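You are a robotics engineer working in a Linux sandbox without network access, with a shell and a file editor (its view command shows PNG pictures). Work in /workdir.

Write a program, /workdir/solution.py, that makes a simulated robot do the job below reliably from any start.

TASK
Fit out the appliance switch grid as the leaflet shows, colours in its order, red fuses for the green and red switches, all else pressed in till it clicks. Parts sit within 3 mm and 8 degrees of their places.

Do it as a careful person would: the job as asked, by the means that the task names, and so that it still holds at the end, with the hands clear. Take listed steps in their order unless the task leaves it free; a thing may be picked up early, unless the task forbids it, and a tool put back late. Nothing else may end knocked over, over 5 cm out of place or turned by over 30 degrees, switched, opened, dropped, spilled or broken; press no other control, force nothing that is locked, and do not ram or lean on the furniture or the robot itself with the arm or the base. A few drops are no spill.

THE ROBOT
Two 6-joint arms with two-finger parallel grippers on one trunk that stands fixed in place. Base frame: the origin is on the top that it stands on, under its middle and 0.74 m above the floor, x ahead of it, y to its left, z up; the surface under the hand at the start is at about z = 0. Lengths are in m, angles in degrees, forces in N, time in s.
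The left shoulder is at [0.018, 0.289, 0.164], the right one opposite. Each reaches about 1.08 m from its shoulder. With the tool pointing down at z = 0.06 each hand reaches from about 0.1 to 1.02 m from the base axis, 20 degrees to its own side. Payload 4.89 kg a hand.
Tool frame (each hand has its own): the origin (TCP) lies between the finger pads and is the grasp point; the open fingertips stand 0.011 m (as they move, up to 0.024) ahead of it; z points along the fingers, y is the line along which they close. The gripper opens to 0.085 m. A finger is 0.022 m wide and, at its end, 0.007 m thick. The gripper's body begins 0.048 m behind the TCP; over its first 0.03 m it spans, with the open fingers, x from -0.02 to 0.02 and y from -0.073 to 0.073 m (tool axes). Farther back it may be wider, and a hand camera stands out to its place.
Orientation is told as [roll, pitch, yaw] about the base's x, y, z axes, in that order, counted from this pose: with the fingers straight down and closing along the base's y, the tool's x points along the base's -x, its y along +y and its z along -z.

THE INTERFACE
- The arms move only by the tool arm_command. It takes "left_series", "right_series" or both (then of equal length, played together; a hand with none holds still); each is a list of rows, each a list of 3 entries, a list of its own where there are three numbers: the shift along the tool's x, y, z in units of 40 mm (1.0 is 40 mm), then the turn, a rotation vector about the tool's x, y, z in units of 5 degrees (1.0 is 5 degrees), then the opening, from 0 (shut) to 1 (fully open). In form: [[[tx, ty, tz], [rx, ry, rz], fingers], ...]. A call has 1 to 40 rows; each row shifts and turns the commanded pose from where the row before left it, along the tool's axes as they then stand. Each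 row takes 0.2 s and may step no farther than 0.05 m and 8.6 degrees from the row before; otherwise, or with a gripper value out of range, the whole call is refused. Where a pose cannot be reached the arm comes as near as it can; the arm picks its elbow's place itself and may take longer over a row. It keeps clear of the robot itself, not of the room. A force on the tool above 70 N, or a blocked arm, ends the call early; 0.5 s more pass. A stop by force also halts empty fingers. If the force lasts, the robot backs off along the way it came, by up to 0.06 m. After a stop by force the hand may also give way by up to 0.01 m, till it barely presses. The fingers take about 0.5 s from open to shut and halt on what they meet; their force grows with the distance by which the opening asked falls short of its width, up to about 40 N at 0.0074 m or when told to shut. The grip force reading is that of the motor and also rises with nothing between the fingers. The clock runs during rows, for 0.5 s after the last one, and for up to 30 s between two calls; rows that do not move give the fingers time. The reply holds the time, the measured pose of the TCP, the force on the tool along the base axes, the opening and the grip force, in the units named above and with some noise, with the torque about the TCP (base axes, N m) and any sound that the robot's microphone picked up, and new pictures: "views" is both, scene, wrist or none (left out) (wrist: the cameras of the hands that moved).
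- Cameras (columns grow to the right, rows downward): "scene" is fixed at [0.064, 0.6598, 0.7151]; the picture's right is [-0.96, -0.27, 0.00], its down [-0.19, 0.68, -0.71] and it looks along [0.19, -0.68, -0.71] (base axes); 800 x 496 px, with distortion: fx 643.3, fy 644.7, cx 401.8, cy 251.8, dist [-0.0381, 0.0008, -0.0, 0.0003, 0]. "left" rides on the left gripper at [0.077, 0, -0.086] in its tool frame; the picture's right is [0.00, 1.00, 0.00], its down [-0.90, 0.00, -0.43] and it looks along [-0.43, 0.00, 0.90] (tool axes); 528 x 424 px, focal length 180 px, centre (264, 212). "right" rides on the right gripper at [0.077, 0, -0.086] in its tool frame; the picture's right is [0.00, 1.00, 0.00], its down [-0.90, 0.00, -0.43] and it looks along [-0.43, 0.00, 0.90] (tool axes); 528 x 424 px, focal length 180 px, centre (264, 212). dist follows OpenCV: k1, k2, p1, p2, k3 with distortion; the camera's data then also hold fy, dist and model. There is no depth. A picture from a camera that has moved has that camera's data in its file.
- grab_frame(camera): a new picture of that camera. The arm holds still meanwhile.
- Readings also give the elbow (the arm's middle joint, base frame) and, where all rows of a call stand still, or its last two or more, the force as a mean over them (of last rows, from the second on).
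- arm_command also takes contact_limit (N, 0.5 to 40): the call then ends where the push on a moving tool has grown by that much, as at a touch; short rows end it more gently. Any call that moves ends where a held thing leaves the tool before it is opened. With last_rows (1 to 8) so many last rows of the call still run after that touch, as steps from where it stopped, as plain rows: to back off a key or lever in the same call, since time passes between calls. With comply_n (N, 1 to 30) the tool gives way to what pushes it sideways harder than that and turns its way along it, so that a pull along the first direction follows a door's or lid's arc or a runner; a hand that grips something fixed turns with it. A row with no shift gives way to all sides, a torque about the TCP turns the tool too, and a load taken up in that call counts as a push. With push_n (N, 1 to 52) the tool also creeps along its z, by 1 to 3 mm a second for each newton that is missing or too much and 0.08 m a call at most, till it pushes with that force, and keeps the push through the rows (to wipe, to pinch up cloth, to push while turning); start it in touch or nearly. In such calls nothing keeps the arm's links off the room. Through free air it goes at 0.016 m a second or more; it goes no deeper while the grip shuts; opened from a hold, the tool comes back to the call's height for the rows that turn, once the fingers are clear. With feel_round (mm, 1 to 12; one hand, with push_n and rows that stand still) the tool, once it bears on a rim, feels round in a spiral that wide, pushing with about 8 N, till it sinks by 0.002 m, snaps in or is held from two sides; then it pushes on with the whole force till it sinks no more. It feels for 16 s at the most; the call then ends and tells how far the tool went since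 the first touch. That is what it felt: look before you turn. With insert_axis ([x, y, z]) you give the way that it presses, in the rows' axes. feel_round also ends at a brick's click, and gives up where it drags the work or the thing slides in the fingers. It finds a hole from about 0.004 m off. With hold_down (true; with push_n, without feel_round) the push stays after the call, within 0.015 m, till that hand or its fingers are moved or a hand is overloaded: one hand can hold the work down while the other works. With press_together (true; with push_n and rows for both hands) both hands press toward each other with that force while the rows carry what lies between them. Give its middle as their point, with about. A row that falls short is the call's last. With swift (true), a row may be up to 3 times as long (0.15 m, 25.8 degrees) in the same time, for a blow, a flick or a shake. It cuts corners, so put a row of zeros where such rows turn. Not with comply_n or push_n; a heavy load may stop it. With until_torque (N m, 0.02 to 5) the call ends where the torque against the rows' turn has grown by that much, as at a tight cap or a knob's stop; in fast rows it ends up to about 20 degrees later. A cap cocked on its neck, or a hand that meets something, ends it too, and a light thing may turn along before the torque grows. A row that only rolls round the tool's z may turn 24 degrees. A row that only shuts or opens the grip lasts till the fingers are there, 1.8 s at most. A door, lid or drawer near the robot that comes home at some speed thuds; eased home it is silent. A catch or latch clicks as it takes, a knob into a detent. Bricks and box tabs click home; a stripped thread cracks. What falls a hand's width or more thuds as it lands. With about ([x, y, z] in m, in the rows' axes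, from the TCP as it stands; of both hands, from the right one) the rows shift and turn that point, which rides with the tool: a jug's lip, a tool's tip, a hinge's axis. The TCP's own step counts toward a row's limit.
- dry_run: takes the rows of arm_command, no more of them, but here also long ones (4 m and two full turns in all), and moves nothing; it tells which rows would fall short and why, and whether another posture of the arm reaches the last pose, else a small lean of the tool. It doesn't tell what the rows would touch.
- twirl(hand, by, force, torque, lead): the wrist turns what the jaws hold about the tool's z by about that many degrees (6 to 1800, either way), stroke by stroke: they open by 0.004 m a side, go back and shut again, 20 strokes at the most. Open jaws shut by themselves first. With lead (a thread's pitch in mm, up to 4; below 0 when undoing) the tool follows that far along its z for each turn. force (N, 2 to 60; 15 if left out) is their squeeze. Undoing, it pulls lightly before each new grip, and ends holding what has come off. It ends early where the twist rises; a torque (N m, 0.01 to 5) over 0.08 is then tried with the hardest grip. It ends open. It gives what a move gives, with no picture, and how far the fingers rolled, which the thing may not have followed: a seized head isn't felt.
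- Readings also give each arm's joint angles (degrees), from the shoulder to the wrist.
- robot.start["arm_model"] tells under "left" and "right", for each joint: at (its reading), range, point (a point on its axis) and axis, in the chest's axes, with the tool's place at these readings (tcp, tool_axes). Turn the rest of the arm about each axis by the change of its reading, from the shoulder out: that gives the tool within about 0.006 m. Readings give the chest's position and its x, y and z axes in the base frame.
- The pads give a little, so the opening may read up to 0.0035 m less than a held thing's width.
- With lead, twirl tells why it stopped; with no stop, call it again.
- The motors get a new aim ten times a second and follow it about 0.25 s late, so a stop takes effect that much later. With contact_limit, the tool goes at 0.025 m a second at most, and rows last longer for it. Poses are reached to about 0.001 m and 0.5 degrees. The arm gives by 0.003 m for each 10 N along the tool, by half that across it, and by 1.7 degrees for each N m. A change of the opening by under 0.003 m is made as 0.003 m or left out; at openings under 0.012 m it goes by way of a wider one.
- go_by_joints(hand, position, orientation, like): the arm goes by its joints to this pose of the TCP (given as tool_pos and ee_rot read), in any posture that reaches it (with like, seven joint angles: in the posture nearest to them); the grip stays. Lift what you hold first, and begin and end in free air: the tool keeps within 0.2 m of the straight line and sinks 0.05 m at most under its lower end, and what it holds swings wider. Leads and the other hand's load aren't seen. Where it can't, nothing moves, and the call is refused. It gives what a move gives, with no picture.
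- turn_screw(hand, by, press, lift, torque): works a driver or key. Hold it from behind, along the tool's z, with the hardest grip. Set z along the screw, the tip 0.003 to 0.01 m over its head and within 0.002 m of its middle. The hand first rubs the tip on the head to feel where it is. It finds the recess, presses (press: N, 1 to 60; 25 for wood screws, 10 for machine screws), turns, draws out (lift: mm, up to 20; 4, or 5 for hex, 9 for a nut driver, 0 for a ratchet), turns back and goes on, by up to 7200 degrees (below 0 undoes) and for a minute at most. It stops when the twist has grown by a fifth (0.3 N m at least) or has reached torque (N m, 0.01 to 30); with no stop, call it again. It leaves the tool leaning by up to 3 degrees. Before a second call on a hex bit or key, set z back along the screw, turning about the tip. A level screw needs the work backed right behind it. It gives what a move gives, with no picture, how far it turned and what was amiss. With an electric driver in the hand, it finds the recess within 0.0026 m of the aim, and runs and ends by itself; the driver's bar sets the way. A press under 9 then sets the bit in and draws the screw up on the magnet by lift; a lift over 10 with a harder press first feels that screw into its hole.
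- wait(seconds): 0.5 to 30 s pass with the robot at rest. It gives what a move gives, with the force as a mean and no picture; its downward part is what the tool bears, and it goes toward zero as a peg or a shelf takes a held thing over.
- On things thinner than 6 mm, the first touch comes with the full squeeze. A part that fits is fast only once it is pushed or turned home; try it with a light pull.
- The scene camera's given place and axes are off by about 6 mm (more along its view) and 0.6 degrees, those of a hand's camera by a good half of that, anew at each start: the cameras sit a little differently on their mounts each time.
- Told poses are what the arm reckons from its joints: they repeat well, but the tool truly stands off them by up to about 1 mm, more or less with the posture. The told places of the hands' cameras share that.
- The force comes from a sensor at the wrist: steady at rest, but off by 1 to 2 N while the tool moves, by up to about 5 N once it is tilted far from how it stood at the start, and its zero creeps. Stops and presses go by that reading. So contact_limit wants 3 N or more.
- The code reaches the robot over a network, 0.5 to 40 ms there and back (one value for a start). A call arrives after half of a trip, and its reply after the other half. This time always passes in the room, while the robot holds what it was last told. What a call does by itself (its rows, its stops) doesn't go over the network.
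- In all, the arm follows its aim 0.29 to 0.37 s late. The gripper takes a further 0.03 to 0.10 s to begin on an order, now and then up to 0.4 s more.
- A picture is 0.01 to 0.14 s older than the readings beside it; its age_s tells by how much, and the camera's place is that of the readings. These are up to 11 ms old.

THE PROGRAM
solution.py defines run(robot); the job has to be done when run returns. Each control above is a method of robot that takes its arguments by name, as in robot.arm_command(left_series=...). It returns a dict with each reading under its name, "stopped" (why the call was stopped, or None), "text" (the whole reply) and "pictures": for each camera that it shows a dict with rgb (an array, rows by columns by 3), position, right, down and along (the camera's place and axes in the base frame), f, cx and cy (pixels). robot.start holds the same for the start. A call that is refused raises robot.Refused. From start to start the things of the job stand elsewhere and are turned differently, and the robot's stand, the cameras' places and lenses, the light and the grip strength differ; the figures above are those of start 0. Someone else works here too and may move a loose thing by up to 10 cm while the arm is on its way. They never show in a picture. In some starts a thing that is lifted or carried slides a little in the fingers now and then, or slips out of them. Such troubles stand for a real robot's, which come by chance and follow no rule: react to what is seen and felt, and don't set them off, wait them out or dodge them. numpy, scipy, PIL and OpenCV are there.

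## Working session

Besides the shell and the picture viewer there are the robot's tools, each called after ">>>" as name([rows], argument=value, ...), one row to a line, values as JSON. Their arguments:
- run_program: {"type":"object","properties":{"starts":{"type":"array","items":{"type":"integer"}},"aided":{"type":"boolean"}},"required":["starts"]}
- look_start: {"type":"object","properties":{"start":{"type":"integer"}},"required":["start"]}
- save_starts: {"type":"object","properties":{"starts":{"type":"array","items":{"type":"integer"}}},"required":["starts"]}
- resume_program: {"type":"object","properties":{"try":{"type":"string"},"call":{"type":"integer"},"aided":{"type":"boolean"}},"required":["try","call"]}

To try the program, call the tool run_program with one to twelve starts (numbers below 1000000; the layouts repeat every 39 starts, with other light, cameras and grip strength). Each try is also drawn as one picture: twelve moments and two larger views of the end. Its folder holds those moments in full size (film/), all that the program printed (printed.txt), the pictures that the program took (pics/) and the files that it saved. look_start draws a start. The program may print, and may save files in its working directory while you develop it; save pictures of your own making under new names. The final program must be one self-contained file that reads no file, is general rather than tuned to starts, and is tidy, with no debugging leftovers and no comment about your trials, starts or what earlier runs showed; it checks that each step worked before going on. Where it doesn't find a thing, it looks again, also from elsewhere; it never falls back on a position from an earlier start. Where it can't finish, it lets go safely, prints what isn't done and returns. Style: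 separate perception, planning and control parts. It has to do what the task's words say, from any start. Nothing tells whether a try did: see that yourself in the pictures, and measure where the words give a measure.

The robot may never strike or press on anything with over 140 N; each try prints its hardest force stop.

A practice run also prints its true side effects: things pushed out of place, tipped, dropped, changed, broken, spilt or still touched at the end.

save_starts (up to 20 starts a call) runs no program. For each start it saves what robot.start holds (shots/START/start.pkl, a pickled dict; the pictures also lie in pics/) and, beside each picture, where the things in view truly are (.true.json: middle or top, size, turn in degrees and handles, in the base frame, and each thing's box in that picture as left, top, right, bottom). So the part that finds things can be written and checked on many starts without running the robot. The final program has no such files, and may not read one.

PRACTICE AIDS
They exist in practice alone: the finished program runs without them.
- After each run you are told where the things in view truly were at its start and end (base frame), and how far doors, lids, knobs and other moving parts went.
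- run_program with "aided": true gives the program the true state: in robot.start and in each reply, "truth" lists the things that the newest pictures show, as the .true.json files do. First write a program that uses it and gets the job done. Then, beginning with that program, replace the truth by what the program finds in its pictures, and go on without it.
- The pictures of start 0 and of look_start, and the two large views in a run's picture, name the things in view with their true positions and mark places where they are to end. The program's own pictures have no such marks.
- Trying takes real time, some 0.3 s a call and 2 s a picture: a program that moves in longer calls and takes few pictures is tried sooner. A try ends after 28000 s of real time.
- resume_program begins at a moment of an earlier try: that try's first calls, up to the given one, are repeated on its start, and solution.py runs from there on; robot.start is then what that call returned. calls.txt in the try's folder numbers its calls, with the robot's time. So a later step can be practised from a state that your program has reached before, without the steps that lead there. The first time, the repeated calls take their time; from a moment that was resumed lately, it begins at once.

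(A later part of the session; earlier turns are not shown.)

```bash
cd /workdir && cat src/k_job.py src/h_control.py
```

```text
# ----------------------------------------------------------------------------
# The job
# ----------------------------------------------------------------------------

PATIENCE = 24


class Job:
    def __init__(self, robot):
        self.rig, self.setbacks = Rig(robot), (Trouble, robot.Refused)
        self.world = self.hands = None

    def prepare(self):
        """Looks over the table and the leaflet. Returns the slots of each step."""
        self.world, overviews = overlook(self.rig)
        self.hands = Hands(self.rig, self.world)
        views = survey(self.rig, self.world, overviews)
        steps = leaflet_steps(read_leaflet(self.rig, self.world, views))
        self.world.expect([slot for step in steps for slot in step])
        self.world.update(views, *self.world.region(), wary=False)
        return steps

    def do_step(self, slots):
        """Fills these slots, turning to another one whenever one gives trouble."""
        setbacks = 0
        while not all(slot.done for slot in slots):
            try:
                self.take_stock()
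                self.fill(min((slot for slot in slots if not slot.done), key=self.rank))
            except self.setbacks as trouble:
                setbacks += 1
                if setbacks == PATIENCE:
                    raise
                print(f"Trying again: {trouble}")

    def take_stock(self):
        """Makes sure of the board, empties the hands and looks for the parts that are newly lost."""
        world = self.world
        if not world.board_sure:
            check_board(self.rig, world)
        self.hands.empty()
        for _ in range(3):
            unsought = [part for part in world.lost if not part.sought]
            if unsought:
                seek(self.rig, world, unsought[0])

    def rank(self, slot):
        """Slots are tried in turn, but first those whose part lies on the box."""
        return slot.attempts - 2.5 * any(part.kind is slot.kind for part in self.world.strays())

    def parts_for(self, slot):
        """The parts that come into question for a slot."""
        world = self.world
        parts = [part for part in world.loose if part.kind is slot.kind]
        if not parts:
            for part in world.lost:
                part.sought &= part.kind is not slot.kind
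            raise Trouble(f"no {slot.kind.name} is to be seen")
        strays = [part for part in parts if part in world.strays() and slot.attempts % 3]
        return strays or [part for part in parts if part not in map(world.part_in, world.slots)] or parts

    def fill(self, slot):
        world, hands, handling = self.world, self.hands, slot.kind.handling
        slot.attempts += 1
        parts = self.parts_for(slot)
        part, clicked = world.part_in(slot), False
        if part is None:
            arm = self.fetch(slot, parts)
            part = arm.load
            clicked = hands.insert(arm, slot)
            if not clicked and not hands.sits_in(slot, part):
                world.lose(part)
                raise Trouble(f"the {slot.kind.name} is not in its place")
        if handling.press is not None and not clicked and not hands.press_home(slot):
            part.failed_presses += 1
            world.lose(part)
            raise Trouble(f"the {slot.kind.name} does not click in")
        world.take(part)
        slot.done = True

    def fetch(self, slot, parts):
        """Returns an arm that holds one of these parts by a grip that can fit it."""
        world, random = self.world, self.rig.random
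        picks = list(filter(None, (plan_pick(world, part, slot, random) for part in parts)))
        if not picks:
            self.hands.drag_free(parts[slot.attempts % len(parts)])
            raise Trouble(f"the {slot.kind.name} had to be drawn into the open")
        arm = self.hands.pick_up(max(picks, key=lambda pick: pick.merit))
        if plan_seating(world, slot, arm.side, arm.grip()) is None:
            return self.hands.hand_over(arm, slot)
        return arm

    def finish(self):
        """Lets go of anything that is held, takes the hands clear and tells what is not done."""
        if self.world is None:
            return print("Nothing is fitted.")
        for action in (self.hands.empty, *(functools.partial(self.park, side) for side in SIDES)):
            try:
                action()
            except self.setbacks as trouble:
                print(f"While clearing the hands: {trouble}")
        missing = [slot.kind.name for slot in self.world.slots if not slot.done]
        if len(missing) == len(self.world.slots):
            print("Nothing is fitted.")
        else:
            print("Not fitted: " + ", ".join(missing) if missing else "All is fitted.")

    def park(self, side):
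        self.rig.park(side, self.world.airspace())


def run(robot):
    job = Job(robot)
    try:
        for step in job.prepare():
            job.do_step(step)
    except job.setbacks as trouble:
        print(f"Stopping: {trouble}")
    job.finish()
# ----------------------------------------------------------------------------
# Control: turning poses into rows, and keeping track of what the arms tell
# ----------------------------------------------------------------------------

ROWS_PER_CALL = 40
ROW_SHIFT, ROW_TURN = 0.04, 5.0
TOUCH, PUSH_STAGE, GIVE = 8, 18, 0.36 * MM


class Trouble(Exception):
    """A step did not come out as planned."""


class NoWay(Trouble):
    """An arm cannot get to a place."""


class Arm:
    def __init__(self, rig, side):
        self.rig, self.side = rig, side
        self.opening = FULL_GAP
        self.aim = None
        self.load = None
        self.grasp = None
        self.width = None

    def read(self, reply):
        roll, pitch, yaw = reply[self.side + "_ee_rot"]
        self.tool = pose(reply[self.side + "_tool_pos"], tool_axes(yaw, pitch, roll))
        self.joints = np.delete(reply[self.side + "_joint angles"], 2)
        self.gap = reply[self.side + "_finger_gap"]
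        self.force = np.array(reply[self.side + "_ft_force"])

    def links(self):
        return np.column_stack([forward(self.side, self.joints)[1][0], LINK_RADII])

    def hand(self):
        return hand_balls(round(min(self.gap, FULL_GAP) / MM))

    def bulk(self):
        """Balls of the hand and of what it holds, in the tool's frame."""
        if self.load is None:
            return self.hand()
        return np.vstack([placed(self.grasp, self.load.kind.balls), self.hand()])

    def fingers(self):
        return moved(finger_solids(self.gap), self.tool)

    def grip(self):
        return Grip(inverse(self.grasp), self.width)

    def holds(self, width, excess=1.5 * MM):
        """Whether the shut fingers have halted on something of this width."""
        return -3.8 * MM < self.gap - width < excess

    def down(self):
        """The downward direction in the tool's axes."""
        return list(-self.aim[2, :3])

    def rows(self, poses):
        """Rows that lead the commanded pose through these poses."""
        steps = inverse(np.array([self.aim, *poses[:-1]])) @ np.array(poses)
        turns = Rotation.from_matrix(steps[:, :3, :3]).as_rotvec(degrees=True)
        return [[list(step[:3, 3] / ROW_SHIFT), list(spin / ROW_TURN), min(self.opening / FULL_GAP, 1.0)]
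                for step, spin in zip(steps, turns)]

    def play(self, poses, picture=False, rehearse=False, **options):
        """Runs through the poses, one a row. Returns the last reply; a stop ends the run."""
        for first in range(0, len(poses), ROWS_PER_CALL):
            part = poses[first:first + ROWS_PER_CALL]
            series = {self.side + "_series": self.rows(part)}
            if rehearse and "fall short" in self.rig.robot.dry_run(**series)["text"]:
                raise NoWay("the arm cannot follow the way")
            if picture and first + ROWS_PER_CALL >= len(poses):
                options["views"] = "wrist"
            reply = self.rig.robot.arm_command(**series, **options)
            self.rig.read(reply)
            on_aim = near(part[-1], self.tool, 1.2 * MM, 0.7) and not reply["stopped"] and "push_n" not in options
            self.aim = blend(part[-1], self.tool, 3)[0] if on_aim else self.tool
            if reply["stopped"]:
                break
        return reply

    def follow(self, postures, picture=False):
        """Moves the joints straight from one posture to the next."""
        poses, start = [], self.joints
        for goal in postures:
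            share = np.linspace(0, 1, 60)
            tools = forward(self.side, start + share[:, None] * (goal - start))[0]
            effort = np.cumsum([0] + [max(d / 0.04, a / 7.5) + 1e-6 for d, a in map(difference, tools, tools[1:])])
            eased = np.linspace(-0.5, effort[-1] + 0.5, math.ceil(effort[-1]) + 2)[1:]
            poses += list(forward(self.side, start + np.interp(eased, effort, share)[:, None] * (goal - start))[0])
            poses.append(poses[-1])
            start = goal
        self._expect(self.play(poses + poses[-1:], picture, rehearse=True), poses[-1])

    def line(self, goal, step=0.02, picture=False, **options):
        """Moves the tool straight to a pose and lets it settle there."""
        distance, angle = difference(self.aim, goal)
        poses = list(blend(self.aim, goal, max(1, math.ceil(distance / step), math.ceil(angle / 6))))
        return self.play(poses + [goal] * (1 + picture), picture, **options)

    def move(self, goal, step=0.02, picture=False, **options):
        self._expect(self.line(goal, step, picture, **options), goal)

    def feel(self, goal, slow=0.012):
        """Moves straight to a pose, slowly at the last, and stops at a touch. Returns the distance that is left."""
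        distance = difference(self.aim, goal)[0]
        way = blend(self.aim, goal, max(1, round(distance / MM)))
        coarse = max(len(way) - round(slow / MM), 0)
        self.play([*way[4:coarse:5], *way[coarse + 1:-1:2], goal], contact_limit=TOUCH)
        return difference(self.tool, goal)[0]

    def push_down(self, force, **options):
        """Pushes ever harder, up to this force or till a click, and takes the load off again.

        Returns the tool's pose under the load."""
        clicks = self.rig.clicks
        for stage in np.linspace(0, force, 1 + math.ceil(force / PUSH_STAGE))[1:]:
            reply = self.play([self.aim] * 5, push_n=float(stage), insert_axis=self.down(), **options)
            if reply["stopped"] or self.rig.clicks > clicks:
                break
        loaded = self.tool
        if self.force[2] > 3:
            self.line(shifted(self.aim, GIVE * self.force[2] * Z), step=0.006)
        return loaded

    def set_gap(self, gap):
        self.opening = gap
        self.play([self.aim])

    def release(self, room):
        self.load = None
        self.set_gap(self.gap + room)

    def _expect(self, reply, goal):
        if reply["stopped"] or not near(self.tool, goal, 4 * MM, 2.5):
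            raise Trouble(reply["stopped"] or "the arm fell short")


class Rig:
    """Both arms and their cameras."""

    def __init__(self, robot):
        self.robot = robot
        self.arms = {side: Arm(self, side) for side in SIDES}
        self.lenses = {side: Lens() for side in SIDES}
        self.random = np.random.default_rng(0)
        self.view = None
        self.clicks = 0
        self.read(robot.start)
        for arm in self.arms.values():
            arm.aim = arm.tool

    def read(self, reply):
        for arm in self.arms.values():
            arm.read(reply)
        self.clicks += any(line.startswith("heard") and "snap" in line for line in reply.get("text", "").splitlines())
        for side in set(SIDES) & set(reply["pictures"]):
            own, other = self.arms[side], self.arms[other_side(side)]
            robot = [MAST, own.links()[:-3], other.links(), placed(other.tool, other.hand())]
            self.view = View(reply["pictures"][side], side, self.lenses[side], own.hand()[:-2], np.vstack(robot))

    def travel(self, side, joints, obstacles, picture=False, park=True):
        """Takes one arm to a posture by a free route, with the other arm parked first."""
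        arm, other = self.arms[side], self.arms[other_side(side)]
        if park and np.abs(other.joints - PARKED).max() > 3:
            self.park(other.side, obstacles)
        route = Space(side, arm.bulk(), obstacles, other.joints, other.bulk()).route(arm.joints, joints, self.random)
        if route is None:
            raise NoWay("there is no free way")
        arm.follow(route, picture)
        return self.view

    def park(self, side, obstacles):
        """Parks an arm, and before it the other one if that is in its way."""
        try:
            self.travel(side, PARKED, obstacles, park=False)
        except NoWay:
            self.travel(other_side(side), PARKED, obstacles, park=False)
            self.travel(side, PARKED, obstacles, park=False)

    def go(self, arm, tool, obstacles, **options):
        joints = joints_for(arm.side, tool)
        if not comfortable(joints)[0]:
            raise NoWay("the place is out of reach")
        return self.travel(arm.side, joints[0], obstacles, **options)

    def tour(self, stations, obstacles):
        """Takes a picture at each of these sides and postures that can be reached, in a short order."""
        views, stations = [], list(stations)
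        while stations:
            side, joints = stations.pop(np.argmin([self.effort(*station) for station in stations]))
            with contextlib.suppress(NoWay):
                views.append(self.travel(side, joints, obstacles, picture=True))
        return views

    def effort(self, side, joints):
        """A measure of how far the arms have to go till one of them has this posture."""
        changes = np.array([joints - self.arms[side].joints, PARKED - self.arms[other_side(side)].joints])
        return np.linalg.norm(changes * JOINT_WEIGHTS, axis=1) @ (1, 3)
```

```bash
cd /workdir && cat src/g_b_grips.py src/f_space.py
```

```text
# ----------------------------------------------------------------------------
# Planning: grips, handovers and the way into the box
# ----------------------------------------------------------------------------

FINGER_ROOMS = np.array([7, 3.5, 1.5]) * MM
LEANS = np.array([0, 12, -12, 24, -24])
RELEASE = 6 * MM
PICK_BACK, HANDOVER_BACK = 0.07, 0.05
HOVER, HIGH_HOVER = 9 * MM, 0.05
EASY_POSTURE = np.array([15.0, 5.0, 100.0, 100.0, 90.0, 0.0])
MEETING_ZONE, MEETING_ROOM = ((0.2, -0.22, 0.14), (0.42, 0.22, 0.28)), 0.01
DRAG = 0.016


def hand_at(gap):
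    return hand_balls(round(min(gap, FULL_GAP) / MM))


def backed(tool, distance):
    return tool @ pose(-distance * Z)


def strain(joints):
    return np.linalg.norm((joints - EASY_POSTURE) * JOINT_WEIGHTS, axis=-1)


def grips_all_round(grips, symmetries):
    """The poses, widths, depths and merits of these grips on each of the part's like sides."""
    poses = symmetries[:, None] @ np.array([grip.pose for grip in grips])
    figures = np.tile([(grip.width, grip.depth, grip.merit) for grip in grips], (len(symmetries), 1))
    return poses.reshape(-1, 4, 4), *figures.T


def plan_seating(world, slot, side, grip):
    """The seat, among those that the part's symmetry allows, that suits this arm and grip; None if none does."""
    handling = slot.kind.handling
    seats = slot.seat @ handling.symmetries
    tools = world.board @ seats @ grip.pose
    upright = tools[:, 2, 2] < -0.9
    if not upright.any():
        return None
    seats, tools, obstacles = seats[upright], tools[upright], world.obstacles()
    joints = joints_for(side, tools)
    rooms = np.min([free_space(side, obstacles, hand_at(grip.width + more)).room(joints) for more in (0, RELEASE)]
                   + [free_space(side, obstacles, hand_at(grip.width)).room(
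                       joints_for(side, shifted(tools, (handling.engage + HIGH_HOVER) * Z))) - 0.01], axis=0)
    if rooms.max() < -0.5 * MM:
        return None
    along_row = np.abs(tools[:, :3, 1] @ world.board[:3, 0])
    return seats[np.argmax(np.minimum(rooms, 2 * MM) / MM + 3 * along_row - np.nan_to_num(strain(joints)) / 50
                           - 1000 * (rooms < -0.5 * MM))]


def plan_press(world, slot, effort):
    """The arm and the tool's pose that put the fingertips on the seated part, for the least effort."""
    gap, level = slot.kind.handling.press
    obstacles, options = world.without(world.part_in(slot)).obstacles(), []
    for side, grip in itertools.product(SIDES, top_grips(gap / MM, level / MM, 0)):
        tool = world.board @ slot.seat @ grip.pose
        joints = joints_for(side, shifted(np.array([tool, tool]), np.outer([0.005, 0.05], Z)))
        if free_space(side, obstacles, hand_at(gap)).room(joints).min() > 0:
            options.append((effort(side, joints[1]), side, tool))
    return min(options, key=lambda option: option[0])[1:] if options else None


def plan_meeting(world, giver, held, taken, random):
    """The pose of a part in free air at which one arm can take it from the other; None if there is none."""
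    taker, count, obstacles = other_side(giver), 30000, world.airspace()
    poses = pose(random.uniform(*MEETING_ZONE, (count, 3)), Rotation.random(count, random).as_matrix())
    giving, taking = hand_at(held.width + 2 * RELEASE), hand_at(taken.width + 2 * FINGER_ROOMS[0])
    ways = [(giver, held.pose), (taker, taken.pose), (giver, backed(held.pose, HANDOVER_BACK)),
            (taker, backed(taken.pose, HANDOVER_BACK))]
    joints = np.array([joints_for(side, poses @ grip) for side, grip in ways])
    able = np.flatnonzero(np.all([comfortable(postures) for postures in joints], axis=0))
    for (side, _), postures in zip(ways[2:], joints[2:]):
        flanges = forward(side, postures[able])[1][:, LINK_OF_BALL > FOREARM_LINK][:, ::2]
        able = able[obstacles.distance(flanges, LINK_RADII[-1]) > LINK_SLACK + MEETING_ROOM]
    costs = strain(joints[0]) + strain(joints[1]) + 300 * poses[:, 2, 3] + 25 * world.over_box(poses[:, :3, 3], 0.03)
    for index in able[np.argsort(costs[able])[:60]]:
        give, take, give_back, take_back = joints[:, index]
        spaces = Space(giver, giving, obstacles, take, taking), Space(taker, taking, obstacles, give, giving)
        if (all(space.room(back)[0] > MEETING_ROOM and space.room(close, meeting=True)[0] > MEETING_ROOM
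                for space, close, back in zip(spaces, (give, take), (give_back, take_back)))
                and free_space(giver, obstacles, giving).room(give)[0] > MEETING_ROOM):
            return poses[index]
    return None


def hands_apart(held, grips):
    """For each of these grips, how near the hand comes to one that holds the part already."""
    holding = placed(held.pose, np.vstack([hand_at(held.width), hand_at(held.width + 2 * RELEASE)]))
    gaps = []
    for grip in grips:
        hand = np.vstack([hand_at(grip.width), hand_at(grip.width + 2 * FINGER_ROOMS[0])])
        tools = np.array([backed(grip.pose, back) for back in (0, 0.01, 0.025)])
        gaps.append(ball_distance(apply(tools, hand[:, :3]), hand[:, 3], holding[:, :3], holding[:, 3]).min())
    return np.array(gaps)


def plan_handover(world, slot, giver, held, least_gap, random):
    """A grip by which the other hand can fit the part, and the part's pose for the handover; or None."""
    handling = slot.kind.handling
    grips = [grip for grip in map(Grip, *grips_all_round(handling.fitting, handling.symmetries))
             if grip.pose[:3, 2] @ held.pose[:3, 2] < 0.4]
    gaps = hands_apart(held, grips)
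    camera_away = np.array([grip.pose[:3, 0] @ held.pose[:3, 2] for grip in grips])
    merits = np.minimum(gaps, 6 * MM) / MM + [grip.merit for grip in grips] + 3 * camera_away
    suitable = (grips[index] for index in np.argsort(-merits) if gaps[index] > least_gap
                and plan_seating(world, slot, other_side(giver), grips[index]) is not None)
    for grip in itertools.islice(suitable, 4):
        meeting = plan_meeting(world, giver, held, grip, random)
        if meeting is not None:
            return grip, meeting
    return None


@dataclass(eq=False)
class Pick:
    """reach: the tool's pose in the part's frame before the fingers shut and turn the part square to them;
    leeway: by how much the fingers may stop short of it."""
    part: Part
    side: str
    grip: Grip
    reach: np.ndarray
    opening: float
    leeway: float
    merit: float


def pick_rooms(obstacles, side, tools, width, opening):
    """The clearance of an arm at each of these tool poses, with the fingers open and shut."""
    hand = np.vstack([hand_at(opening), hand_at(width)])
    rooms = np.zeros(len(tools))
    for balls in (hand[hand[:, 3] <= MM], hand):
        free = rooms > -3 * MM
        rooms[free] = obstacles.distance(apply(tools[free], balls[:, :3]), balls[:, 3])
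    free, space = rooms > -3 * MM, free_space(side, obstacles, hand_at(opening))
    for way, spare in ((tools, 0), (backed(tools, PICK_BACK), 0.008), (shifted(tools, PICK_BACK * Z), 0.008)):
        rooms[free] = np.minimum(rooms[free], space.room(joints_for(side, way[free])) - spare)
    return rooms


def pick_options(world, part, least_room):
    """The ways to take hold of a part, from the best on."""
    handling, obstacles = part.kind.handling, world.without(part).obstacles()
    poses, widths, depths, merits = grips_all_round(handling.fitting + handling.lifting, handling.symmetries)
    leans = np.array([pose(0.015 * Z, turn(X, lean)) @ pose(-0.015 * Z) for lean in LEANS])
    downward = np.flatnonzero((part.pose @ poses)[:, 2, 2] < -0.45)
    tools = part.pose @ poses[downward, None] @ leans
    leeways = (depths[downward, None] - LEAST_DEPTH * MM
               - np.outer(widths[downward] / 2, np.tan(np.radians(np.abs(LEANS)))))
    hopes = np.full((len(SIDES), len(FINGER_ROOMS), *tools.shape[:2]), -np.inf)
    for hope, side in zip(hopes, SIDES):
        joints = joints_for(side, tools)
        able = (comfortable(joints) & (tools[..., 2, 2].ravel() < -0.6)).reshape(tools.shape[:2])
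        able &= (leeways > 0) & (not part.kind.solids[0].round) | (LEANS == 0)
        costs = strain(joints).reshape(able.shape) / 25 + np.abs(LEANS) / 1.8 + 15 * tools[..., 2, 2]
        for failed in (tool for failed_side, tool in part.failed_grips if failed_side == side):
            costs += 8 * ((tools[..., :3, :3] * failed[:3, :3]).sum(axis=(2, 3)) > 2.85)
        hope[:, able] = (merits[downward, None] - costs)[able] + 3 * np.log(FINGER_ROOMS / MM)[:, None]
    order = np.argsort(-hopes, axis=None)[:np.isfinite(hopes).sum()]
    waiting = []
    for batch in np.array_split(order, 1 + len(order) // 600):
        arms, rooms, rows, columns = np.unravel_index(batch, hopes.shape)
        own = downward[rows]
        openings = widths[own] + 2 * FINGER_ROOMS[rooms] + np.abs(LEANS)[columns] * 0.5 * MM
        settings = np.column_stack([arms, widths[own], openings])
        for arm, width, opening in np.unique(settings, axis=0):
            alike, side = np.flatnonzero((settings == (arm, width, opening)).all(axis=1)), SIDES[int(arm)]
            clearances = pick_rooms(obstacles, side, tools[rows[alike], columns[alike]], width, opening)
            waiting += [Pick(part, side, Grip(poses[own[k]], width), poses[own[k]] @ leans[columns[k]], opening,
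                             leeways[rows[k], columns[k]], hopes.flat[batch[k]] + crowding(room))
                        for k, room in zip(alike, clearances) if room > least_room]
        waiting.sort(key=lambda pick: pick.merit)
        while waiting and waiting[-1].merit >= hopes.flat[batch[-1]]:
            yield waiting.pop()
    yield from reversed(waiting)


def crowding(room):
    """What it costs a pick to have so little room."""
    return min(room / MM - 5, 0) + 3 * min(room / MM - 2.5, 0)


def plan_pick(world, part, slot, random):
    """The best pick that leads to the slot, or else one that at least gets the part out into the open; or None."""
    rest = world.without(part)
    obstacles, roundabout, dead_ends = rest.obstacles(), None, []
    least_room = (0.5 + 1.2 * min(part.misses, 2)) * MM
    for pick in itertools.islice(pick_options(world, part, least_room), 200):
        tool, grip = part.pose @ pick.reach, pick.grip
        if any(side == pick.side and near(T, grip.pose, 4 * MM, 10) for side, T in dead_ends):
            continue
        space = free_space(pick.side, obstacles, hand_at(pick.opening))
        if space.line_room(backed(tool, PICK_BACK), tool) < least_room:
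            continue
        if (plan_seating(rest, slot, pick.side, grip) is not None
                or plan_handover(rest, slot, pick.side, grip, 1.5 * MM, random) is not None):
            return pick
        pick.merit -= 14
        roundabout = roundabout or pick
        dead_ends.append((pick.side, grip.pose))
        if len(dead_ends) == 10:
            break
    return roundabout


def plan_put_down(world, side, bulk):
    """A pose with the tool pointing down from which what it holds can be lowered onto free ground; or None."""
    around, (low, high) = world.around(), world.region()
    spots = grid(*(np.arange(a + 0.04, b - 0.04, 0.025) for a, b in zip(low, high)), [0.0]).reshape(-1, 3)
    nearby = grid(*[np.linspace(-0.05, 0.05, 21)] * 2, [0.0]).reshape(-1, 3)
    spots = spots[np.ptp(around.floor(spots[:, None] + nearby), axis=1) < MM]
    spots[:, 2] = around.floor(spots) + (bulk[:, 2] + bulk[:, 3]).max() + 0.015
    tools = pose(spots[:, None], np.array([tool_axes(yaw) for yaw in range(0, 360, 90)])).reshape(-1, 4, 4)
    space = free_space(side, world.obstacles(), bulk)
    joints, above = joints_for(side, tools), joints_for(side, shifted(tools, PICK_BACK * Z))
    able = np.flatnonzero(np.minimum(space.room(joints), space.room(above)) > 0.013)
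    return tools[able[strain(joints[able]).argmin()]] if len(able) else None


def plan_drag(world, part):
    """For a part that is hemmed in: an arm, the pose of its shut fingers on top, and a shift that frees it; or None."""
    rest, skin = world.without(part), apply(part.pose, part.kind.skin)
    around, obstacles = rest.around(), rest.obstacles()
    top = np.append(part.pose[:2, 3], skin[:, 2].max())
    halo = skin[:, None] + grid(*[[-DRAG, 0, DRAG]] * 2, [0]).reshape(-1, 3)
    stands = np.array([SHOULDER * MIRROR[side] for side in SIDES] + [-0.03 * X])

    def hindrance(shift):
        way = skin + np.linspace(0.1, 1, 10)[:, None, None] * shift
        blocked, crowded = around.floor(way) > way[..., 2] + 2 * MM, around.floor(halo + shift) > part.pose[2, 3]
        headroom = obstacles.distance((top + shift + FAR * Z)[None], 0.0)
        to_robot = np.linalg.norm((top + shift - stands)[:, :2], axis=1).min()
        return 20 * blocked.mean() + crowded.mean() - 10 * (headroom + min(to_robot, 0.18)) + np.linalg.norm(shift)

    shifts = [length * turn(Z, angle) @ X for angle in range(0, 360, 30) for length in (DRAG, 2 * DRAG)]
    axes = np.array([tool_axes(yaw, pitch) for yaw in range(0, 360, 15) for pitch in (0, 25, -25, 48, -48)])
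    tips = fingertip(0) * Z - np.outer(np.sign(axes[:, 2, 0].round(3)), HALF_FINGER * MM * X)
    on_top = pose(top - (axes @ tips[..., None])[..., 0], axes)
    for lead, shift in itertools.product((0, 0.4, 0.7), sorted(shifts, key=hindrance)[:3]):
        options, tools = [], shifted(on_top, lead * part.kind.half.min() * unit(shift))
        for side in SIDES:
            space, ways = free_space(side, obstacles, hand_at(0)), (0, shift, PICK_BACK * Z, shift + PICK_BACK * Z)
            rooms = np.min([space.room(joints_for(side, shifted(tools, way))) for way in ways], axis=0)
            costs = strain(joints_for(side, tools)) + 500 * axes[:, 2, 2] - 5 * np.minimum(rooms / MM, 8)
            options += [(cost, side, tool) for cost, tool, room in zip(costs, tools, rooms) if room > 0]
        if options:
            return (*min(options, key=lambda option: option[0])[1:], shift)
    return None
# ----------------------------------------------------------------------------
# Planning: free space and routes through it
# ----------------------------------------------------------------------------

FAR = 0.04
LINK_SLACK = 0.012
BODY_SLACK = 0.035
TRAVEL_ROOM = 0.014
JOINT_WEIGHTS = np.array([1.0, 1.0, 1.0, 0.6, 0.6, 0.3])


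class Obstacles:
    """The table, the cloth on it and a set of blocks, each given by its pose and its half sizes."""

    def __init__(self, blocks, cloth=None):
        self.cloth = cloth
        self.poses = np.array([block[0] for block in blocks]).reshape(-1, 4, 4)
        self.halves = np.array([block[1] for block in blocks]).reshape(-1, 3)
        self.spans = np.einsum("nij,nj->ni", np.abs(self.poses[:, :3, :3]), self.halves)

    def distance(self, centres, radii):
        """For each set of balls in centres, its least distance to anything, up to FAR."""
        points = centres.reshape(-1, 3)
        reach = np.broadcast_to(radii, centres.shape[:-1]).ravel()
        least = np.minimum(points[:, 2] - reach, FAR)
        if self.cloth is not None:
            voxels = (points - np.array(VOLUME)[:, 0]).T / VOXEL
            least = np.minimum(least, ndimage.map_coordinates(self.cloth, voxels, order=1, mode="nearest") - reach)
        order = np.argsort(points[:, 2] - reach)
        ordered, ordered_reach = points[order], reach[order]
        heights = ordered[:, 2] - ordered_reach
        for T, half, span in zip(self.poses, self.halves, self.spans):
            count = np.searchsorted(heights, T[2, 3] + span[2] + FAR)
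            slack = ordered_reach[:count] + FAR
            near = np.flatnonzero((np.abs(ordered[:count, 1] - T[1, 3]) < span[1] + slack)
                                  & (np.abs(ordered[:count, 0] - T[0, 3]) < span[0] + slack))
            if len(near):
                out = np.abs((ordered[near] - T[:3, 3]) @ T[:3, :3]) - half
                gap = np.linalg.norm(np.maximum(out, 0), axis=1) + np.minimum(out.max(axis=1), 0)
                least[order[near]] = np.minimum(least[order[near]], gap - ordered_reach[near])
        return least.reshape(centres.shape[:-1]).min(axis=-1)


def ball_distance(centres, radii, others, other_radii):
    """For each set of balls in centres, its least distance to the other set, or to its own one of the others."""
    squares = (dot(centres, centres)[..., None] + dot(others, others)[..., None, :]
               - 2 * centres @ np.swapaxes(others, -1, -2))
    return ((np.sqrt(np.maximum(squares, 0)) - other_radii).min(axis=-1) - radii).min(axis=-1)


class Space:
    """The room that one arm has among the obstacles, the robot's body and the other arm."""

    def __init__(self, side, hand, obstacles, other_joints, other_hand):
        self.side, self.hand, self.obstacles = side, hand, obstacles
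        other_tool, other_links = forward(other_side(side), other_joints)
        self.body = np.vstack([MAST, np.column_stack([other_links[0], LINK_RADII])])
        self.other_hand = placed(other_tool[0], other_hand)

    def room(self, joints, meeting=False):
        """The least clearance of the arm in each posture; negative where it may not go.

        At a meeting, the other hand does not count."""
        joints = np.atleast_2d(joints)
        rooms = np.full(len(joints), -1.0)
        usable = comfortable(joints)
        if not usable.any():
            return rooms
        tools, links = forward(self.side, joints[usable])
        hand, radii = apply(tools, self.hand[:, :3]), self.hand[:, 3]

        def part(first, last):
            chosen = (LINK_OF_BALL >= first) & (LINK_OF_BALL <= last)
            return links[:, chosen], LINK_RADII[chosen]

        body, other_hand = ((balls[:, :3], balls[:, 3]) for balls in (self.body, self.other_hand))
        robot = np.min([ball_distance(hand, radii, *part(PEDESTAL, FOREARM_LINK)), ball_distance(hand, radii, *body),
                        ball_distance(*part(FOREARM_LINK + 1, FLANGE), *part(PEDESTAL, UPPER_LINK)),
                        ball_distance(*part(UPPER_LINK - 1, FLANGE), *body),
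                        ball_distance(*part(UPPER_LINK - 1, FLANGE), *other_hand)], axis=0)
        rooms[usable] = np.min([self.obstacles.distance(hand, radii), ball_distance(hand, radii, *other_hand) + meeting,
                                self.obstacles.distance(*part(UPPER_LINK, FLANGE)) - LINK_SLACK,
                                4 * (robot - BODY_SLACK)], axis=0)
        return rooms

    def line_room(self, start, end):
        """The least clearance on the straight way between two tool poses."""
        length, angle = difference(start, end)
        joints = joints_for(self.side, blend(start, end, max(1, math.ceil(length / 0.006), math.ceil(angle / 4))))
        return self.room(joints).min() if np.all(np.abs(np.diff(joints, axis=0)) < 20) else -1.0

    def route(self, start, goal, random):
        """Postures that lead from start to goal by straight moves of the joints, or None."""
        end_rooms = self.room([start, goal])
        nodes = [start, goal]
        for tries in (0, 25, 70, 150):
            nodes += self._waypoints(start, goal, tries, random)
            postures = np.array(nodes)
            costs = cdist(postures * JOINT_WEIGHTS, postures * JOINT_WEIGHTS) + 12
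            for _ in range(1 + tries // 2):
                previous = dijkstra(costs, indices=1, return_predecessors=True)[1]
                path = [0]
                while path[-1] > 1 or len(path) == 1:
                    path.append(previous[path[-1]])
                if path[-1] < 0:
                    break
                blocked = [(a, b) for a, b in zip(path, path[1:]) if not self._passable(postures, a, b, end_rooms)]
                if not blocked:
                    return postures[path[1:]]
                for a, b in blocked:
                    costs[a, b] = costs[b, a] = 0
        return None

    def _passable(self, postures, a, b, end_rooms):
        change = np.abs((postures[b] - postures[a]) * JOINT_WEIGHTS).max()
        share = np.linspace(0, 1, math.ceil(change / 1.2) + 2)
        needed = np.full(len(share), TRAVEL_ROOM)
        for node, away in ((a, share), (b, 1 - share)):
            if node < 2:
                needed = np.minimum(needed, max(end_rooms[node], -0.02) + (away * change - 1) * MM)
                needed[away * change < 3 * (end_rooms[node] < 0)] = -np.inf
        joints = postures[a] + share[:, None] * (postures[b] - postures[a])
        return all(np.all(self.room(joints[first::4]) >= needed[first::4]) for first in (2, 0, 1, 3))

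    def _waypoints(self, start, goal, count, random):
        if count == 0:
            return []
        ends = forward(self.side, [start, goal])[0]
        raised = np.concatenate([shifted(ends, Z * rise) for rise in (0.04, 0.09, 0.2)])
        spread = random.normal(size=(count, 6)) * random.uniform(3, 10 + count / 3, (count, 1))
        joints = np.vstack([joints_for(self.side, raised), PARKED,
                            start + random.random((count, 1)) * (goal - start) + spread])
        return list(joints[self.room(joints) > TRAVEL_ROOM])
```

```bash
cd /workdir && cat src/a_head.py src/b_robot.py src/e_i_world.py
```

```text
import contextlib
import copy
import functools
import itertools
import math
from dataclasses import dataclass, field, replace

import cv2
import numpy as np
from scipy import ndimage
from scipy.linalg import block_diag
from scipy.sparse import csr_matrix
from scipy.sparse.csgraph import dijkstra
from scipy.spatial.distance import cdist
from scipy.spatial.transform import Rotation

# ----------------------------------------------------------------------------
# Geometry: poses are 4 x 4 matrices, lengths are metres, angles are degrees
# ----------------------------------------------------------------------------

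MM = 0.001
X, Y, Z = np.eye(3)
TOOL_DOWN = np.diag([-1.0, 1.0, -1.0])


def pose(position=(0, 0, 0), rotation=np.eye(3)):
    """One pose, or a stack of them if positions or rotations are stacked."""
    stack = np.broadcast_shapes(np.shape(position)[:-1], np.shape(rotation)[:-2])
    result = np.tile(np.eye(4), stack + (1, 1))
    result[..., :3, 3], result[..., :3, :3] = position, rotation
    return result


def turn(axis, degrees):
    return Rotation.from_rotvec(np.asarray(axis, float) * math.radians(degrees)).as_matrix()


def inverse(T):
    return np.linalg.inv(T)


def apply(T, points):
    """Points moved by one pose, or by each of a stack of poses."""
    place = T[..., None, :3, 3] if T.ndim > 2 else T[:3, 3]
    return np.asarray(points) @ np.swapaxes(T[..., :3, :3], -1, -2) + place


def shifted(T, offset):
    result = T.copy()
    result[..., :3, 3] += offset
    return result


def dot(a, b):
    return (a * b).sum(axis=-1)


def unit(v):
    return v / np.maximum(np.linalg.norm(v, axis=-1, keepdims=True), 1e-12)


def yaw_of(T):
    return math.degrees(math.atan2(T[1, 0], T[0, 0]))


def levelled(T):
    """The nearest pose of something that stands flat on the table."""
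    return pose((T[0, 3], T[1, 3], 0), turn(Z, yaw_of(T)))


def difference(A, B):
    """Distance and angle between two poses."""
    cosine = (np.trace(A[:3, :3].T @ B[:3, :3]) - 1) / 2
    return np.linalg.norm(A[:3, 3] - B[:3, 3]), math.degrees(math.acos(np.clip(cosine, -1, 1)))


def near(A, B, distance, angle):
    return bool(np.all(np.less(difference(A, B), (distance, angle))))


def most_like(poses, T):
    """Of a stack of poses, the one that is turned most like T."""
    return poses[(poses[:, :3, :3] * T[:3, :3]).sum(axis=(1, 2)).argmax()]


def blend(A, B, count):
    """Poses on the straight way from A to B, without A and with B."""
    spin = Rotation.from_matrix(B[:3, :3] @ A[:3, :3].T).as_rotvec()
    share = np.arange(1, count + 1)[:, None] / count
    return pose(A[:3, 3] + share * (B[:3, 3] - A[:3, 3]), Rotation.from_rotvec(share * spin).as_matrix() @ A[:3, :3])


def grid(*spans):
    """All points of a grid; each span is a list of values."""
    return np.stack(np.meshgrid(*spans, indexing="ij"), axis=-1)


def tool_axes(yaw=0.0, pitch=0.0, roll=0.0):
    return turn(Z, yaw) @ turn(Y, pitch) @ turn(X, roll) @ TOOL_DOWN


# ----------------------------------------------------------------------------
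# The robot's build: kinematics, and balls that fill out its links and hands
# ----------------------------------------------------------------------------

SIDES = ("left", "right")
MIRROR = {"left": np.array([1.0, 1.0, 1.0]), "right": np.array([1.0, -1.0, 1.0])}
SHOULDER = np.array([0.06, 0.42, 0.164])
UPPER_ARM, FOREARM, WRIST_OFFSET, WRIST_LINK, TOOL_LENGTH = 0.425, 0.392, 0.134, 0.1, 0.242
JOINT_RANGE = np.array([[-70, 85], [-88, 100], [12, 161], [-60, 265], [18, 162], [-170, 170]])
PARKED = np.array([45.0, -40.0, 90.0, 50.0, 90.0, 0.0])
FULL_GAP = 0.085
CAMERA_PLACE = np.array([0.077, 0.0, -0.086])
CAMERA_MOUNT = pose(CAMERA_PLACE, turn(Y, -25.5) @ turn(Z, 90))

# Per link: its radius and the number of balls along it.
LINK_BALLS = ((0.075, 2), (0.06, 3), (0.06, 4), (0.05, 11), (0.06, 4),
              (0.042, 12), (0.042, 5), (0.042, 5), (0.042, 6))
LINK_OF_BALL = np.repeat(np.arange(len(LINK_BALLS)), [count for _, count in LINK_BALLS])
LINK_RADII = np.array([radius for radius, _ in LINK_BALLS])[LINK_OF_BALL]
PEDESTAL, UPPER_LINK, FOREARM_LINK, FLANGE = 0, 3, 5, 8
MAST = np.array([(x, y, 0.03, 0.04) for x in (-0.02, 0.015) for y in (-0.02, 0.02)]
                + [(-0.045 - 0.25 * rise, 0, 0.05 + rise, 0.025) for rise in np.linspace(0, 0.8, 25)])


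def fingertip(gap):
    """How far the fingertips stand ahead of the TCP at this opening."""
    return math.sqrt(0.0571 ** 2 - (gap / 2 - 0.005) ** 2) - 0.032


def forward(side, joints):
    """Tool poses and the centres of the link balls for rows of joint angles."""
    q1, q2, q3, q4, q5, q6 = np.radians(np.atleast_2d(joints).T)[..., None]
    out = np.cos(q1) * X - np.sin(q1) * Y
    across = np.cross(out, Z)
    shoulder = SHOULDER + 0 * out
    elbow = shoulder + UPPER_ARM * (np.sin(q2) * out + np.cos(q2) * Z)
    wrist1 = elbow + FOREARM * (np.sin(q2 + q3) * out + np.cos(q2 + q3) * Z)
    wrist2 = wrist1 + WRIST_OFFSET * across
    link = np.cos(q2 + q3 - q4) * out - np.sin(q2 + q3 - q4) * Z
    wrist3 = wrist2 + WRIST_LINK * link
    ahead = np.sin(q5) * np.cross(link, across) + np.cos(q5) * across
    x_axis = np.sin(q6) * np.cross(ahead, link) - np.cos(q6) * link
    flip = MIRROR[side]
    tools = np.tile(np.eye(4), (len(out), 1, 1))
    tools[:, :3, 0], tools[:, :3, 2] = x_axis * flip, ahead * flip
    tools[:, :3, 1] = np.cross(tools[:, :3, 2], tools[:, :3, 0])
    tools[:, :3, 3] = (wrist3 + TOOL_LENGTH * ahead) * flip
    ends = ((shoulder - 0.13 * Z, shoulder - 0.1 * Z), (shoulder - 0.06 * Z, shoulder + 0.02 * Z),
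            (shoulder + 0.04 * across, shoulder + 0.16 * across),
            (shoulder + 0.138 * across, elbow + 0.138 * across), (elbow + 0.02 * across, elbow + 0.16 * across),
            (elbow + 0.007 * across, wrist1 + 0.007 * across), (wrist1 - 0.013 * across, wrist2),
            (wrist2 - 0.028 * link, wrist3), (wrist3 - 0.028 * ahead, wrist3 + 0.14 * ahead))
    balls = [np.linspace(a, b, count, axis=1) for (a, b), (_, count) in zip(ends, LINK_BALLS)]
    return tools, np.concatenate(balls, axis=1) * flip


def joints_for(side, tools):
    """Joint angles for tool poses, with the elbow up; NaN where there are none."""
    tools = np.reshape(tools, (-1, 4, 4))
    x_axis, ahead, place = (tools[:, :3, column] * MIRROR[side] for column in (0, 2, 3))
    wrist = place - TOOL_LENGTH * ahead - SHOULDER
    radius = np.hypot(wrist[:, 0], wrist[:, 1])
    with np.errstate(invalid="ignore"):
        q1 = np.arctan2(-wrist[:, 1], wrist[:, 0]) - np.arcsin(WRIST_OFFSET / radius)
        out = np.outer(np.cos(q1), X) - np.outer(np.sin(q1), Y)
        q5 = np.arccos(dot(ahead, np.cross(out, Z)))
        slope = np.arctan2(-dot(ahead, out), -ahead[:, 2])
        link = np.cos(slope)[:, None] * out - np.outer(np.sin(slope), Z)
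        reach, height = dot(wrist - WRIST_LINK * link, out), wrist[:, 2] - WRIST_LINK * link[:, 2]
        q3 = np.arccos((reach ** 2 + height ** 2 - UPPER_ARM ** 2 - FOREARM ** 2) / (2 * UPPER_ARM * FOREARM))
    q2 = np.arctan2(reach, height) - np.arctan2(FOREARM * np.sin(q3), UPPER_ARM + FOREARM * np.cos(q3))
    q6 = np.arctan2(dot(x_axis, np.cross(ahead, link)), -dot(x_axis, link))
    return np.degrees(np.stack([q1, q2, q3, q2 + q3 - slope, q5, q6], axis=1))


def comfortable(joints):
    """Whether postures keep off the joints' limits and off the singular postures."""
    _, q2, q3, q4, _, _ = np.radians(joints.T)
    reach = UPPER_ARM * np.sin(q2) + FOREARM * np.sin(q2 + q3) + WRIST_LINK * np.cos(q2 + q3 - q4)
    return np.all((joints > JOINT_RANGE[:, 0]) & (joints < JOINT_RANGE[:, 1]), axis=1) & (reach > 0.07)


@functools.lru_cache(maxsize=None)
def hand_balls(gap_mm):
    """Rows of x, y, z and radius in the tool's frame; the last two are the camera and its stalk."""
    inner, tip = gap_mm / 2, fingertip(gap_mm * MM) / MM
    crank = math.asin((42.5 - inner) / 57.1) - 0.12
    knuckle, heel = (inner + 7.5, tip - 44.5), (inner + 25.5, tip - 51)
    driver = (30.6 + 31.7 * math.cos(crank), -83.5 + 31.7 * math.sin(crank))
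    half = [(x, inner + y, tip - 1, 1.0) for x in (-10, 10) for y in (1, 6)]
    for back, radius, count in ((3.5, 3.5, 4), (8.5, 3.8, 4), (14, 4.4, 4), (20, 5.2, 3), (27, 6, 3), (34, 7, 2)):
        half += [(x, inner + radius, tip - back, radius) for x in np.linspace(radius - 11, 11 - radius, count)]
    for start, end, width, count in ((knuckle, heel, 7, 2), (heel, driver, 7, 2), (driver, (30, -83), 7, 2),
                                     (knuckle, (13, -77), 13, 3)):
        for y, z in np.linspace(start, end, 5):
            half += [(x, y, z, 7.5) for x in np.linspace(-width, width, count)]
    half += [(0, 18, -70, 20), (14, 18, -88, 22), (-14, 18, -88, 22), (-40, 7, -94, 15), (-40, 7, -114, 15)]
    middle = [(-8, 0, -66, 19), (8, 0, -66, 19), (52, 0, -108, 16), (82, 0, -96, 23)]
    return np.vstack([half, np.array(half) * (1, -1, 1, 1), middle]) * MM


def other_side(side):
    return SIDES[side == "left"]


def placed(T, balls):
    return np.column_stack([apply(T, balls[:, :3]), balls[:, 3]])


# ----------------------------------------------------------------------------
# Perception: all that is known of the table
# ----------------------------------------------------------------------------

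BOARD_SOLIDS = box_solids() + board_solids()
BOARD_BLOCKS = [bounds([solid]) for solid in BOARD_SOLIDS if solid.material in (METAL, WOOD)]
FIRM_SOLIDS = box_solids() + board_solids()[:2]
BOARD_CORNERS = board_solids()[0].rims[0]
LEAFLET_BLOCK = (CARD @ pose((0.15, 0, -0.05)), np.array([0.155, 0.215, 0.055]))
BOARD_PLAY = np.array([2 * MM, 2 * MM, 0.6 * MM, 0.15, 0.15, 1.0])
LOW_AIR = (pose((0.4, 0, 0.025)), np.array([0.3, 0.6, 0.025]))


@dataclass(eq=False)
class Part:
    """A part that is not yet fitted; if it is lost, pose tells where it was last."""
    kind: Kind
    pose: np.ndarray = None
    failed_grips: list = field(default_factory=list)
    misses: int = 0
    failed_presses: int = 0
    sought: bool = False


@dataclass
class Outset:
    """The first views of the table, and where they showed the board and the parts."""
    views: list
    board: np.ndarray
    things: list


class World:
    """blanks: places where a part seemed to be, and a closer look or the fingers found none."""

    def __init__(self, board, leaflet, cloth):
        self.board, self.leaflet, self.cloth = board, leaflet, cloth
        self.board_sure = True
        self.slots, self.loose, self.lost = [], [], []
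        self.outset, self.blanks = None, []

    def expect(self, slots):
        self.slots, self.lost = slots, [Part(slot.kind) for slot in slots]

    def lose(self, part):
        self.take(part)
        self.lost.append(part)
        part.sought = False

    def miss(self, part, side, tool, blank):
        """Notes that this tool pose did not serve for the part; blank: whether nothing seemed to be there."""
        part.failed_grips.append((side, tool))
        if blank:
            self.blanks.append(part.pose[:3, 3])
        self.lose(part)

    def take(self, part):
        self.loose = [other for other in self.loose if other is not part]

    def without(self, part):
        """The world as it would be with this part taken away."""
        world = copy.copy(self)
        world.take(part)
        return world

    def things(self):
        """The kind and the pose of each part that is fitted or lies about."""
        return ([(slot.kind, self.board @ slot.seat) for slot in self.slots if slot.done]
                + [(part.kind, part.pose) for part in self.loose])

    def stands_in(self, slot, part):
        """Whether the part is in the slot, so that at most a press is wanting."""
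        handling = slot.kind.handling
        if part.kind is not slot.kind or part.failed_presses > 1:
            return False
        seat = most_like(self.board @ slot.seat @ handling.symmetries, part.pose)
        rise = np.clip((part.pose - seat)[2, 3], 0, handling.engage - 4.5 * MM)
        return near(part.pose, shifted(seat, rise * Z), 2.8 * MM, 12)

    def part_in(self, slot):
        return next((part for part in self.loose if self.stands_in(slot, part)), None)

    def strays(self):
        """The loose parts that lie on the box, in the way of others."""
        return [part for part in self.loose if not any(self.stands_in(slot, part) for slot in self.slots)
                and self.over_box(apply(part.pose, part.kind.skin), -4 * MM).any()]

    def around(self):
        return Surroundings(moved(BOARD_SOLIDS, self.board)
                            + [solid for kind, T in self.things() for solid in moved(kind.solids, T)])

    def obstacles(self):
        groups = [(BOARD_BLOCKS, self.board), ([LEAFLET_BLOCK], self.leaflet)]
        groups += [(kind.blocks, T) for kind, T in self.things()]
        return Obstacles([(T @ place, half) for blocks, T in groups for place, half in blocks], self.cloth)

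    def airspace(self):
        """Obstacles for moving about: these also keep the hands above any part that is not known."""
        obstacles = self.obstacles()
        high = obstacles.poses[:, 2, 3] + obstacles.spans[:, 2] > 2 * LOW_AIR[1][2]
        return Obstacles([LOW_AIR, *zip(obstacles.poses[high], obstacles.halves[high])], self.cloth)

    def region(self, margin=0.0):
        """Two corners of the part of the table where the parts may lie."""
        x, y = self.board[:2, 3]
        return np.array([max(x - 0.19 - margin, 0.03), y - 0.39 - margin]), \
            np.array([self.leaflet[0, 3] + 0.01 + margin / 2, y + 0.39 + margin])

    def follow_board(self, views, hiding):
        """The board's pose as these views show it past the hiding solids, or None; it creeps when it is pressed."""
        fitted = [solid for slot in self.slots if slot.done for solid in moved(slot.kind.solids, slot.seat)]
        shape, cover = Shape(FIRM_SOLIDS + fitted, 4 * MM), Shape(hiding, 1.0) if hiding else None
        rotations = np.array([turn(Z, yaw_of(self.board) + yaw) for yaw in np.arange(-4.5, 5, 1.5)])
        places = self.board[:3, 3] + grid(*[np.arange(-21, 22, 3) * MM] * 2, [0.0]).reshape(-1, 3)
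        turned, shifted_to = np.divmod(sweep(shape, views[:3], rotations, places, 1.5).argmax(), len(places))
        starts = np.array([self.board, pose(places[shifted_to], rotations[turned])])
        poses = refine(shape, views, starts, firmness(BOARD_PLAY), cover=cover)
        found, due = support(shape, views, poses, cover, toned=False)
        shares = found / (due + 50)
        best = np.argmax(shares + (0.05, 0))
        self.board_sure = shares[best] > CONVINCING
        if not self.board_sure:
            return None
        self.move_board(levelled(poses[best]))
        return poses[best]

    def move_board(self, T):
        """Notes the board's new pose, and that what lies on it has gone along."""
        for part in self.loose:
            if footprint(BOARD_CORNERS, self.board, part.pose[:3, 3], 0):
                part.pose = T @ inverse(self.board) @ part.pose
        self.board = T

    def over_box(self, points, margin=0.0):
        return np.abs(apply(inverse(self.board), points)[..., :2]).max(axis=-1) < 0.078 + margin

    def open_places(self, kind, places):
        """At which places of a grid a part of this kind can lie, as far as is known."""
        voxels = np.moveaxis((places + 0.02 * Z - np.array(VOLUME)[:, 0]) / VOXEL, -1, 0)
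        free = ndimage.map_coordinates(self.cloth, voxels, order=1, mode="nearest") > 8 * MM
        card = apply(inverse(self.leaflet), places)
        free &= (card[..., 0] < 0) | (np.abs(card[..., 1]) > CARD_SIZE[1] * MM / 2)
        for side in SIDES:
            free &= np.linalg.norm((places - SHOULDER * MIRROR[side])[..., :2], axis=-1) > 0.1
        if self.outset is None:
            free &= ~self.over_box(places)
        margin = 2 * MM + 0.5 * kind.half.min() * (not kind.mark.any())
        for part in self.loose:
            free &= ~footprint(part.kind.skin, part.pose, places, margin)
        for solid in self.around().solids:
            if solid.material == kind.material and kind.family:
                free &= ~footprint(solid.rims.reshape(-1, 3), np.eye(4), places, 3 * MM)
        return free

    def update(self, views, low, high, wary):
        """Checks the loose parts between two corners against fresh views, and seeks the lost ones there.

        wary: whether to distrust what the first views showed as well, though no such part was there."""
        def inside(part):
            return part.pose is not None and np.all((part.pose[:2, 3] > low) & (part.pose[:2, 3] < high))

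        for part in list(filter(inside, self.loose)):
            T, share = confirm(part.kind, views, part.pose[None], self.without(part).around(), LOOSE)
            part.pose = T if share > CONVINCING else part.pose
            if share <= CONVINCING:
                self.lose(part)
        places = grid(*(np.arange(a, b, 3 * MM) for a, b in zip(low, high)), [0.0])[:, :, 0]
        for part in list(self.lost):
            self._seek_at_homes(part.kind, views)
        for kind in sorted(dict.fromkeys(part.kind for part in self.lost), key=search_rank):
            lost = [part for part in self.lost if part.kind is kind]
            hints = [self._likely_poses(part) for part in lost if inside(part)]
            credit = functools.partial(self._credit, kind, wary and all(part.pose is not None for part in lost))
            for T in search(kind, len(lost), views, places, self.open_places(kind, places), self.around(), hints, credit):
                self._take_in(kind, T)
        self.outset = self.outset or Outset(views, self.board, self.things())

    def _likely_poses(self, part):
        """Where the part was last, and how it would stand in the open slots near there."""
        seats = [self.board @ slot.seat for slot in self.slots if slot.kind is part.kind and not slot.done]
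        return np.array([part.pose] + [shifted(seat, rise * Z) for seat in seats for rise in (0, part.kind.handling.engage / 2)
                                       if np.linalg.norm((seat - part.pose)[:2, 3]) < 0.03])

    def _credit(self, kind, wary, T, share):
        """What the share of a find counts for; the box, its shadows and what is fitted in it mimic small parts."""
        def at_a_part(things, reach):
            return any(other is kind and difference(P, T)[0] < reach for other, P in things)

        if at_a_part(self.things(), kind.half.min()):
            return 0.0
        if wary and not at_a_part(self.outset.things, 0.012):
            poses = np.array([T, self.outset.board @ inverse(self.board) @ T])
            before = confirm(kind, self.outset.views, poses, Surroundings(moved(BOARD_SOLIDS, self.outset.board)), SNUG)
            share -= max(before[1] - 0.12, 0.05 * self.over_box(T[:3, 3])) + 0.07 * kind.slim
        return share * 0.8 ** sum(np.linalg.norm(blank - T[:3, 3]) < 0.01 for blank in self.blanks)

    def _seek_at_homes(self, kind, views):
        for home in (self.board @ pose(np.array(home) * MM) for home in kind.homes):
            if all(np.linalg.norm((part.pose - home)[:3, 3]) > 0.01 for part in self.loose):
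                T, share = confirm(kind, views, home @ HALF_TURNS, self.around(), SNUG, by_colour=True)
                if self._credit(kind, False, T, share) > (DOUBTFUL if kind.family else CONVINCING):
                    return self._take_in(kind, T)

    def _take_in(self, kind, T):
        def distance(part):
            return 1.0 if part.pose is None else difference(part.pose, T)[0]

        part = min((part for part in self.lost if part.kind is kind), key=distance)
        if distance(part) > 0.02:
            part.failed_grips, part.misses = [], 0
        part.pose = T
        self.lost.remove(part)
        self.loose.append(part)


def search_rank(kind):
    """Large parts are sought first, so that none of their features is taken for a small one; the strip, last."""
    return kind.handling is STRIP_HANDLING, -kind.radius
```

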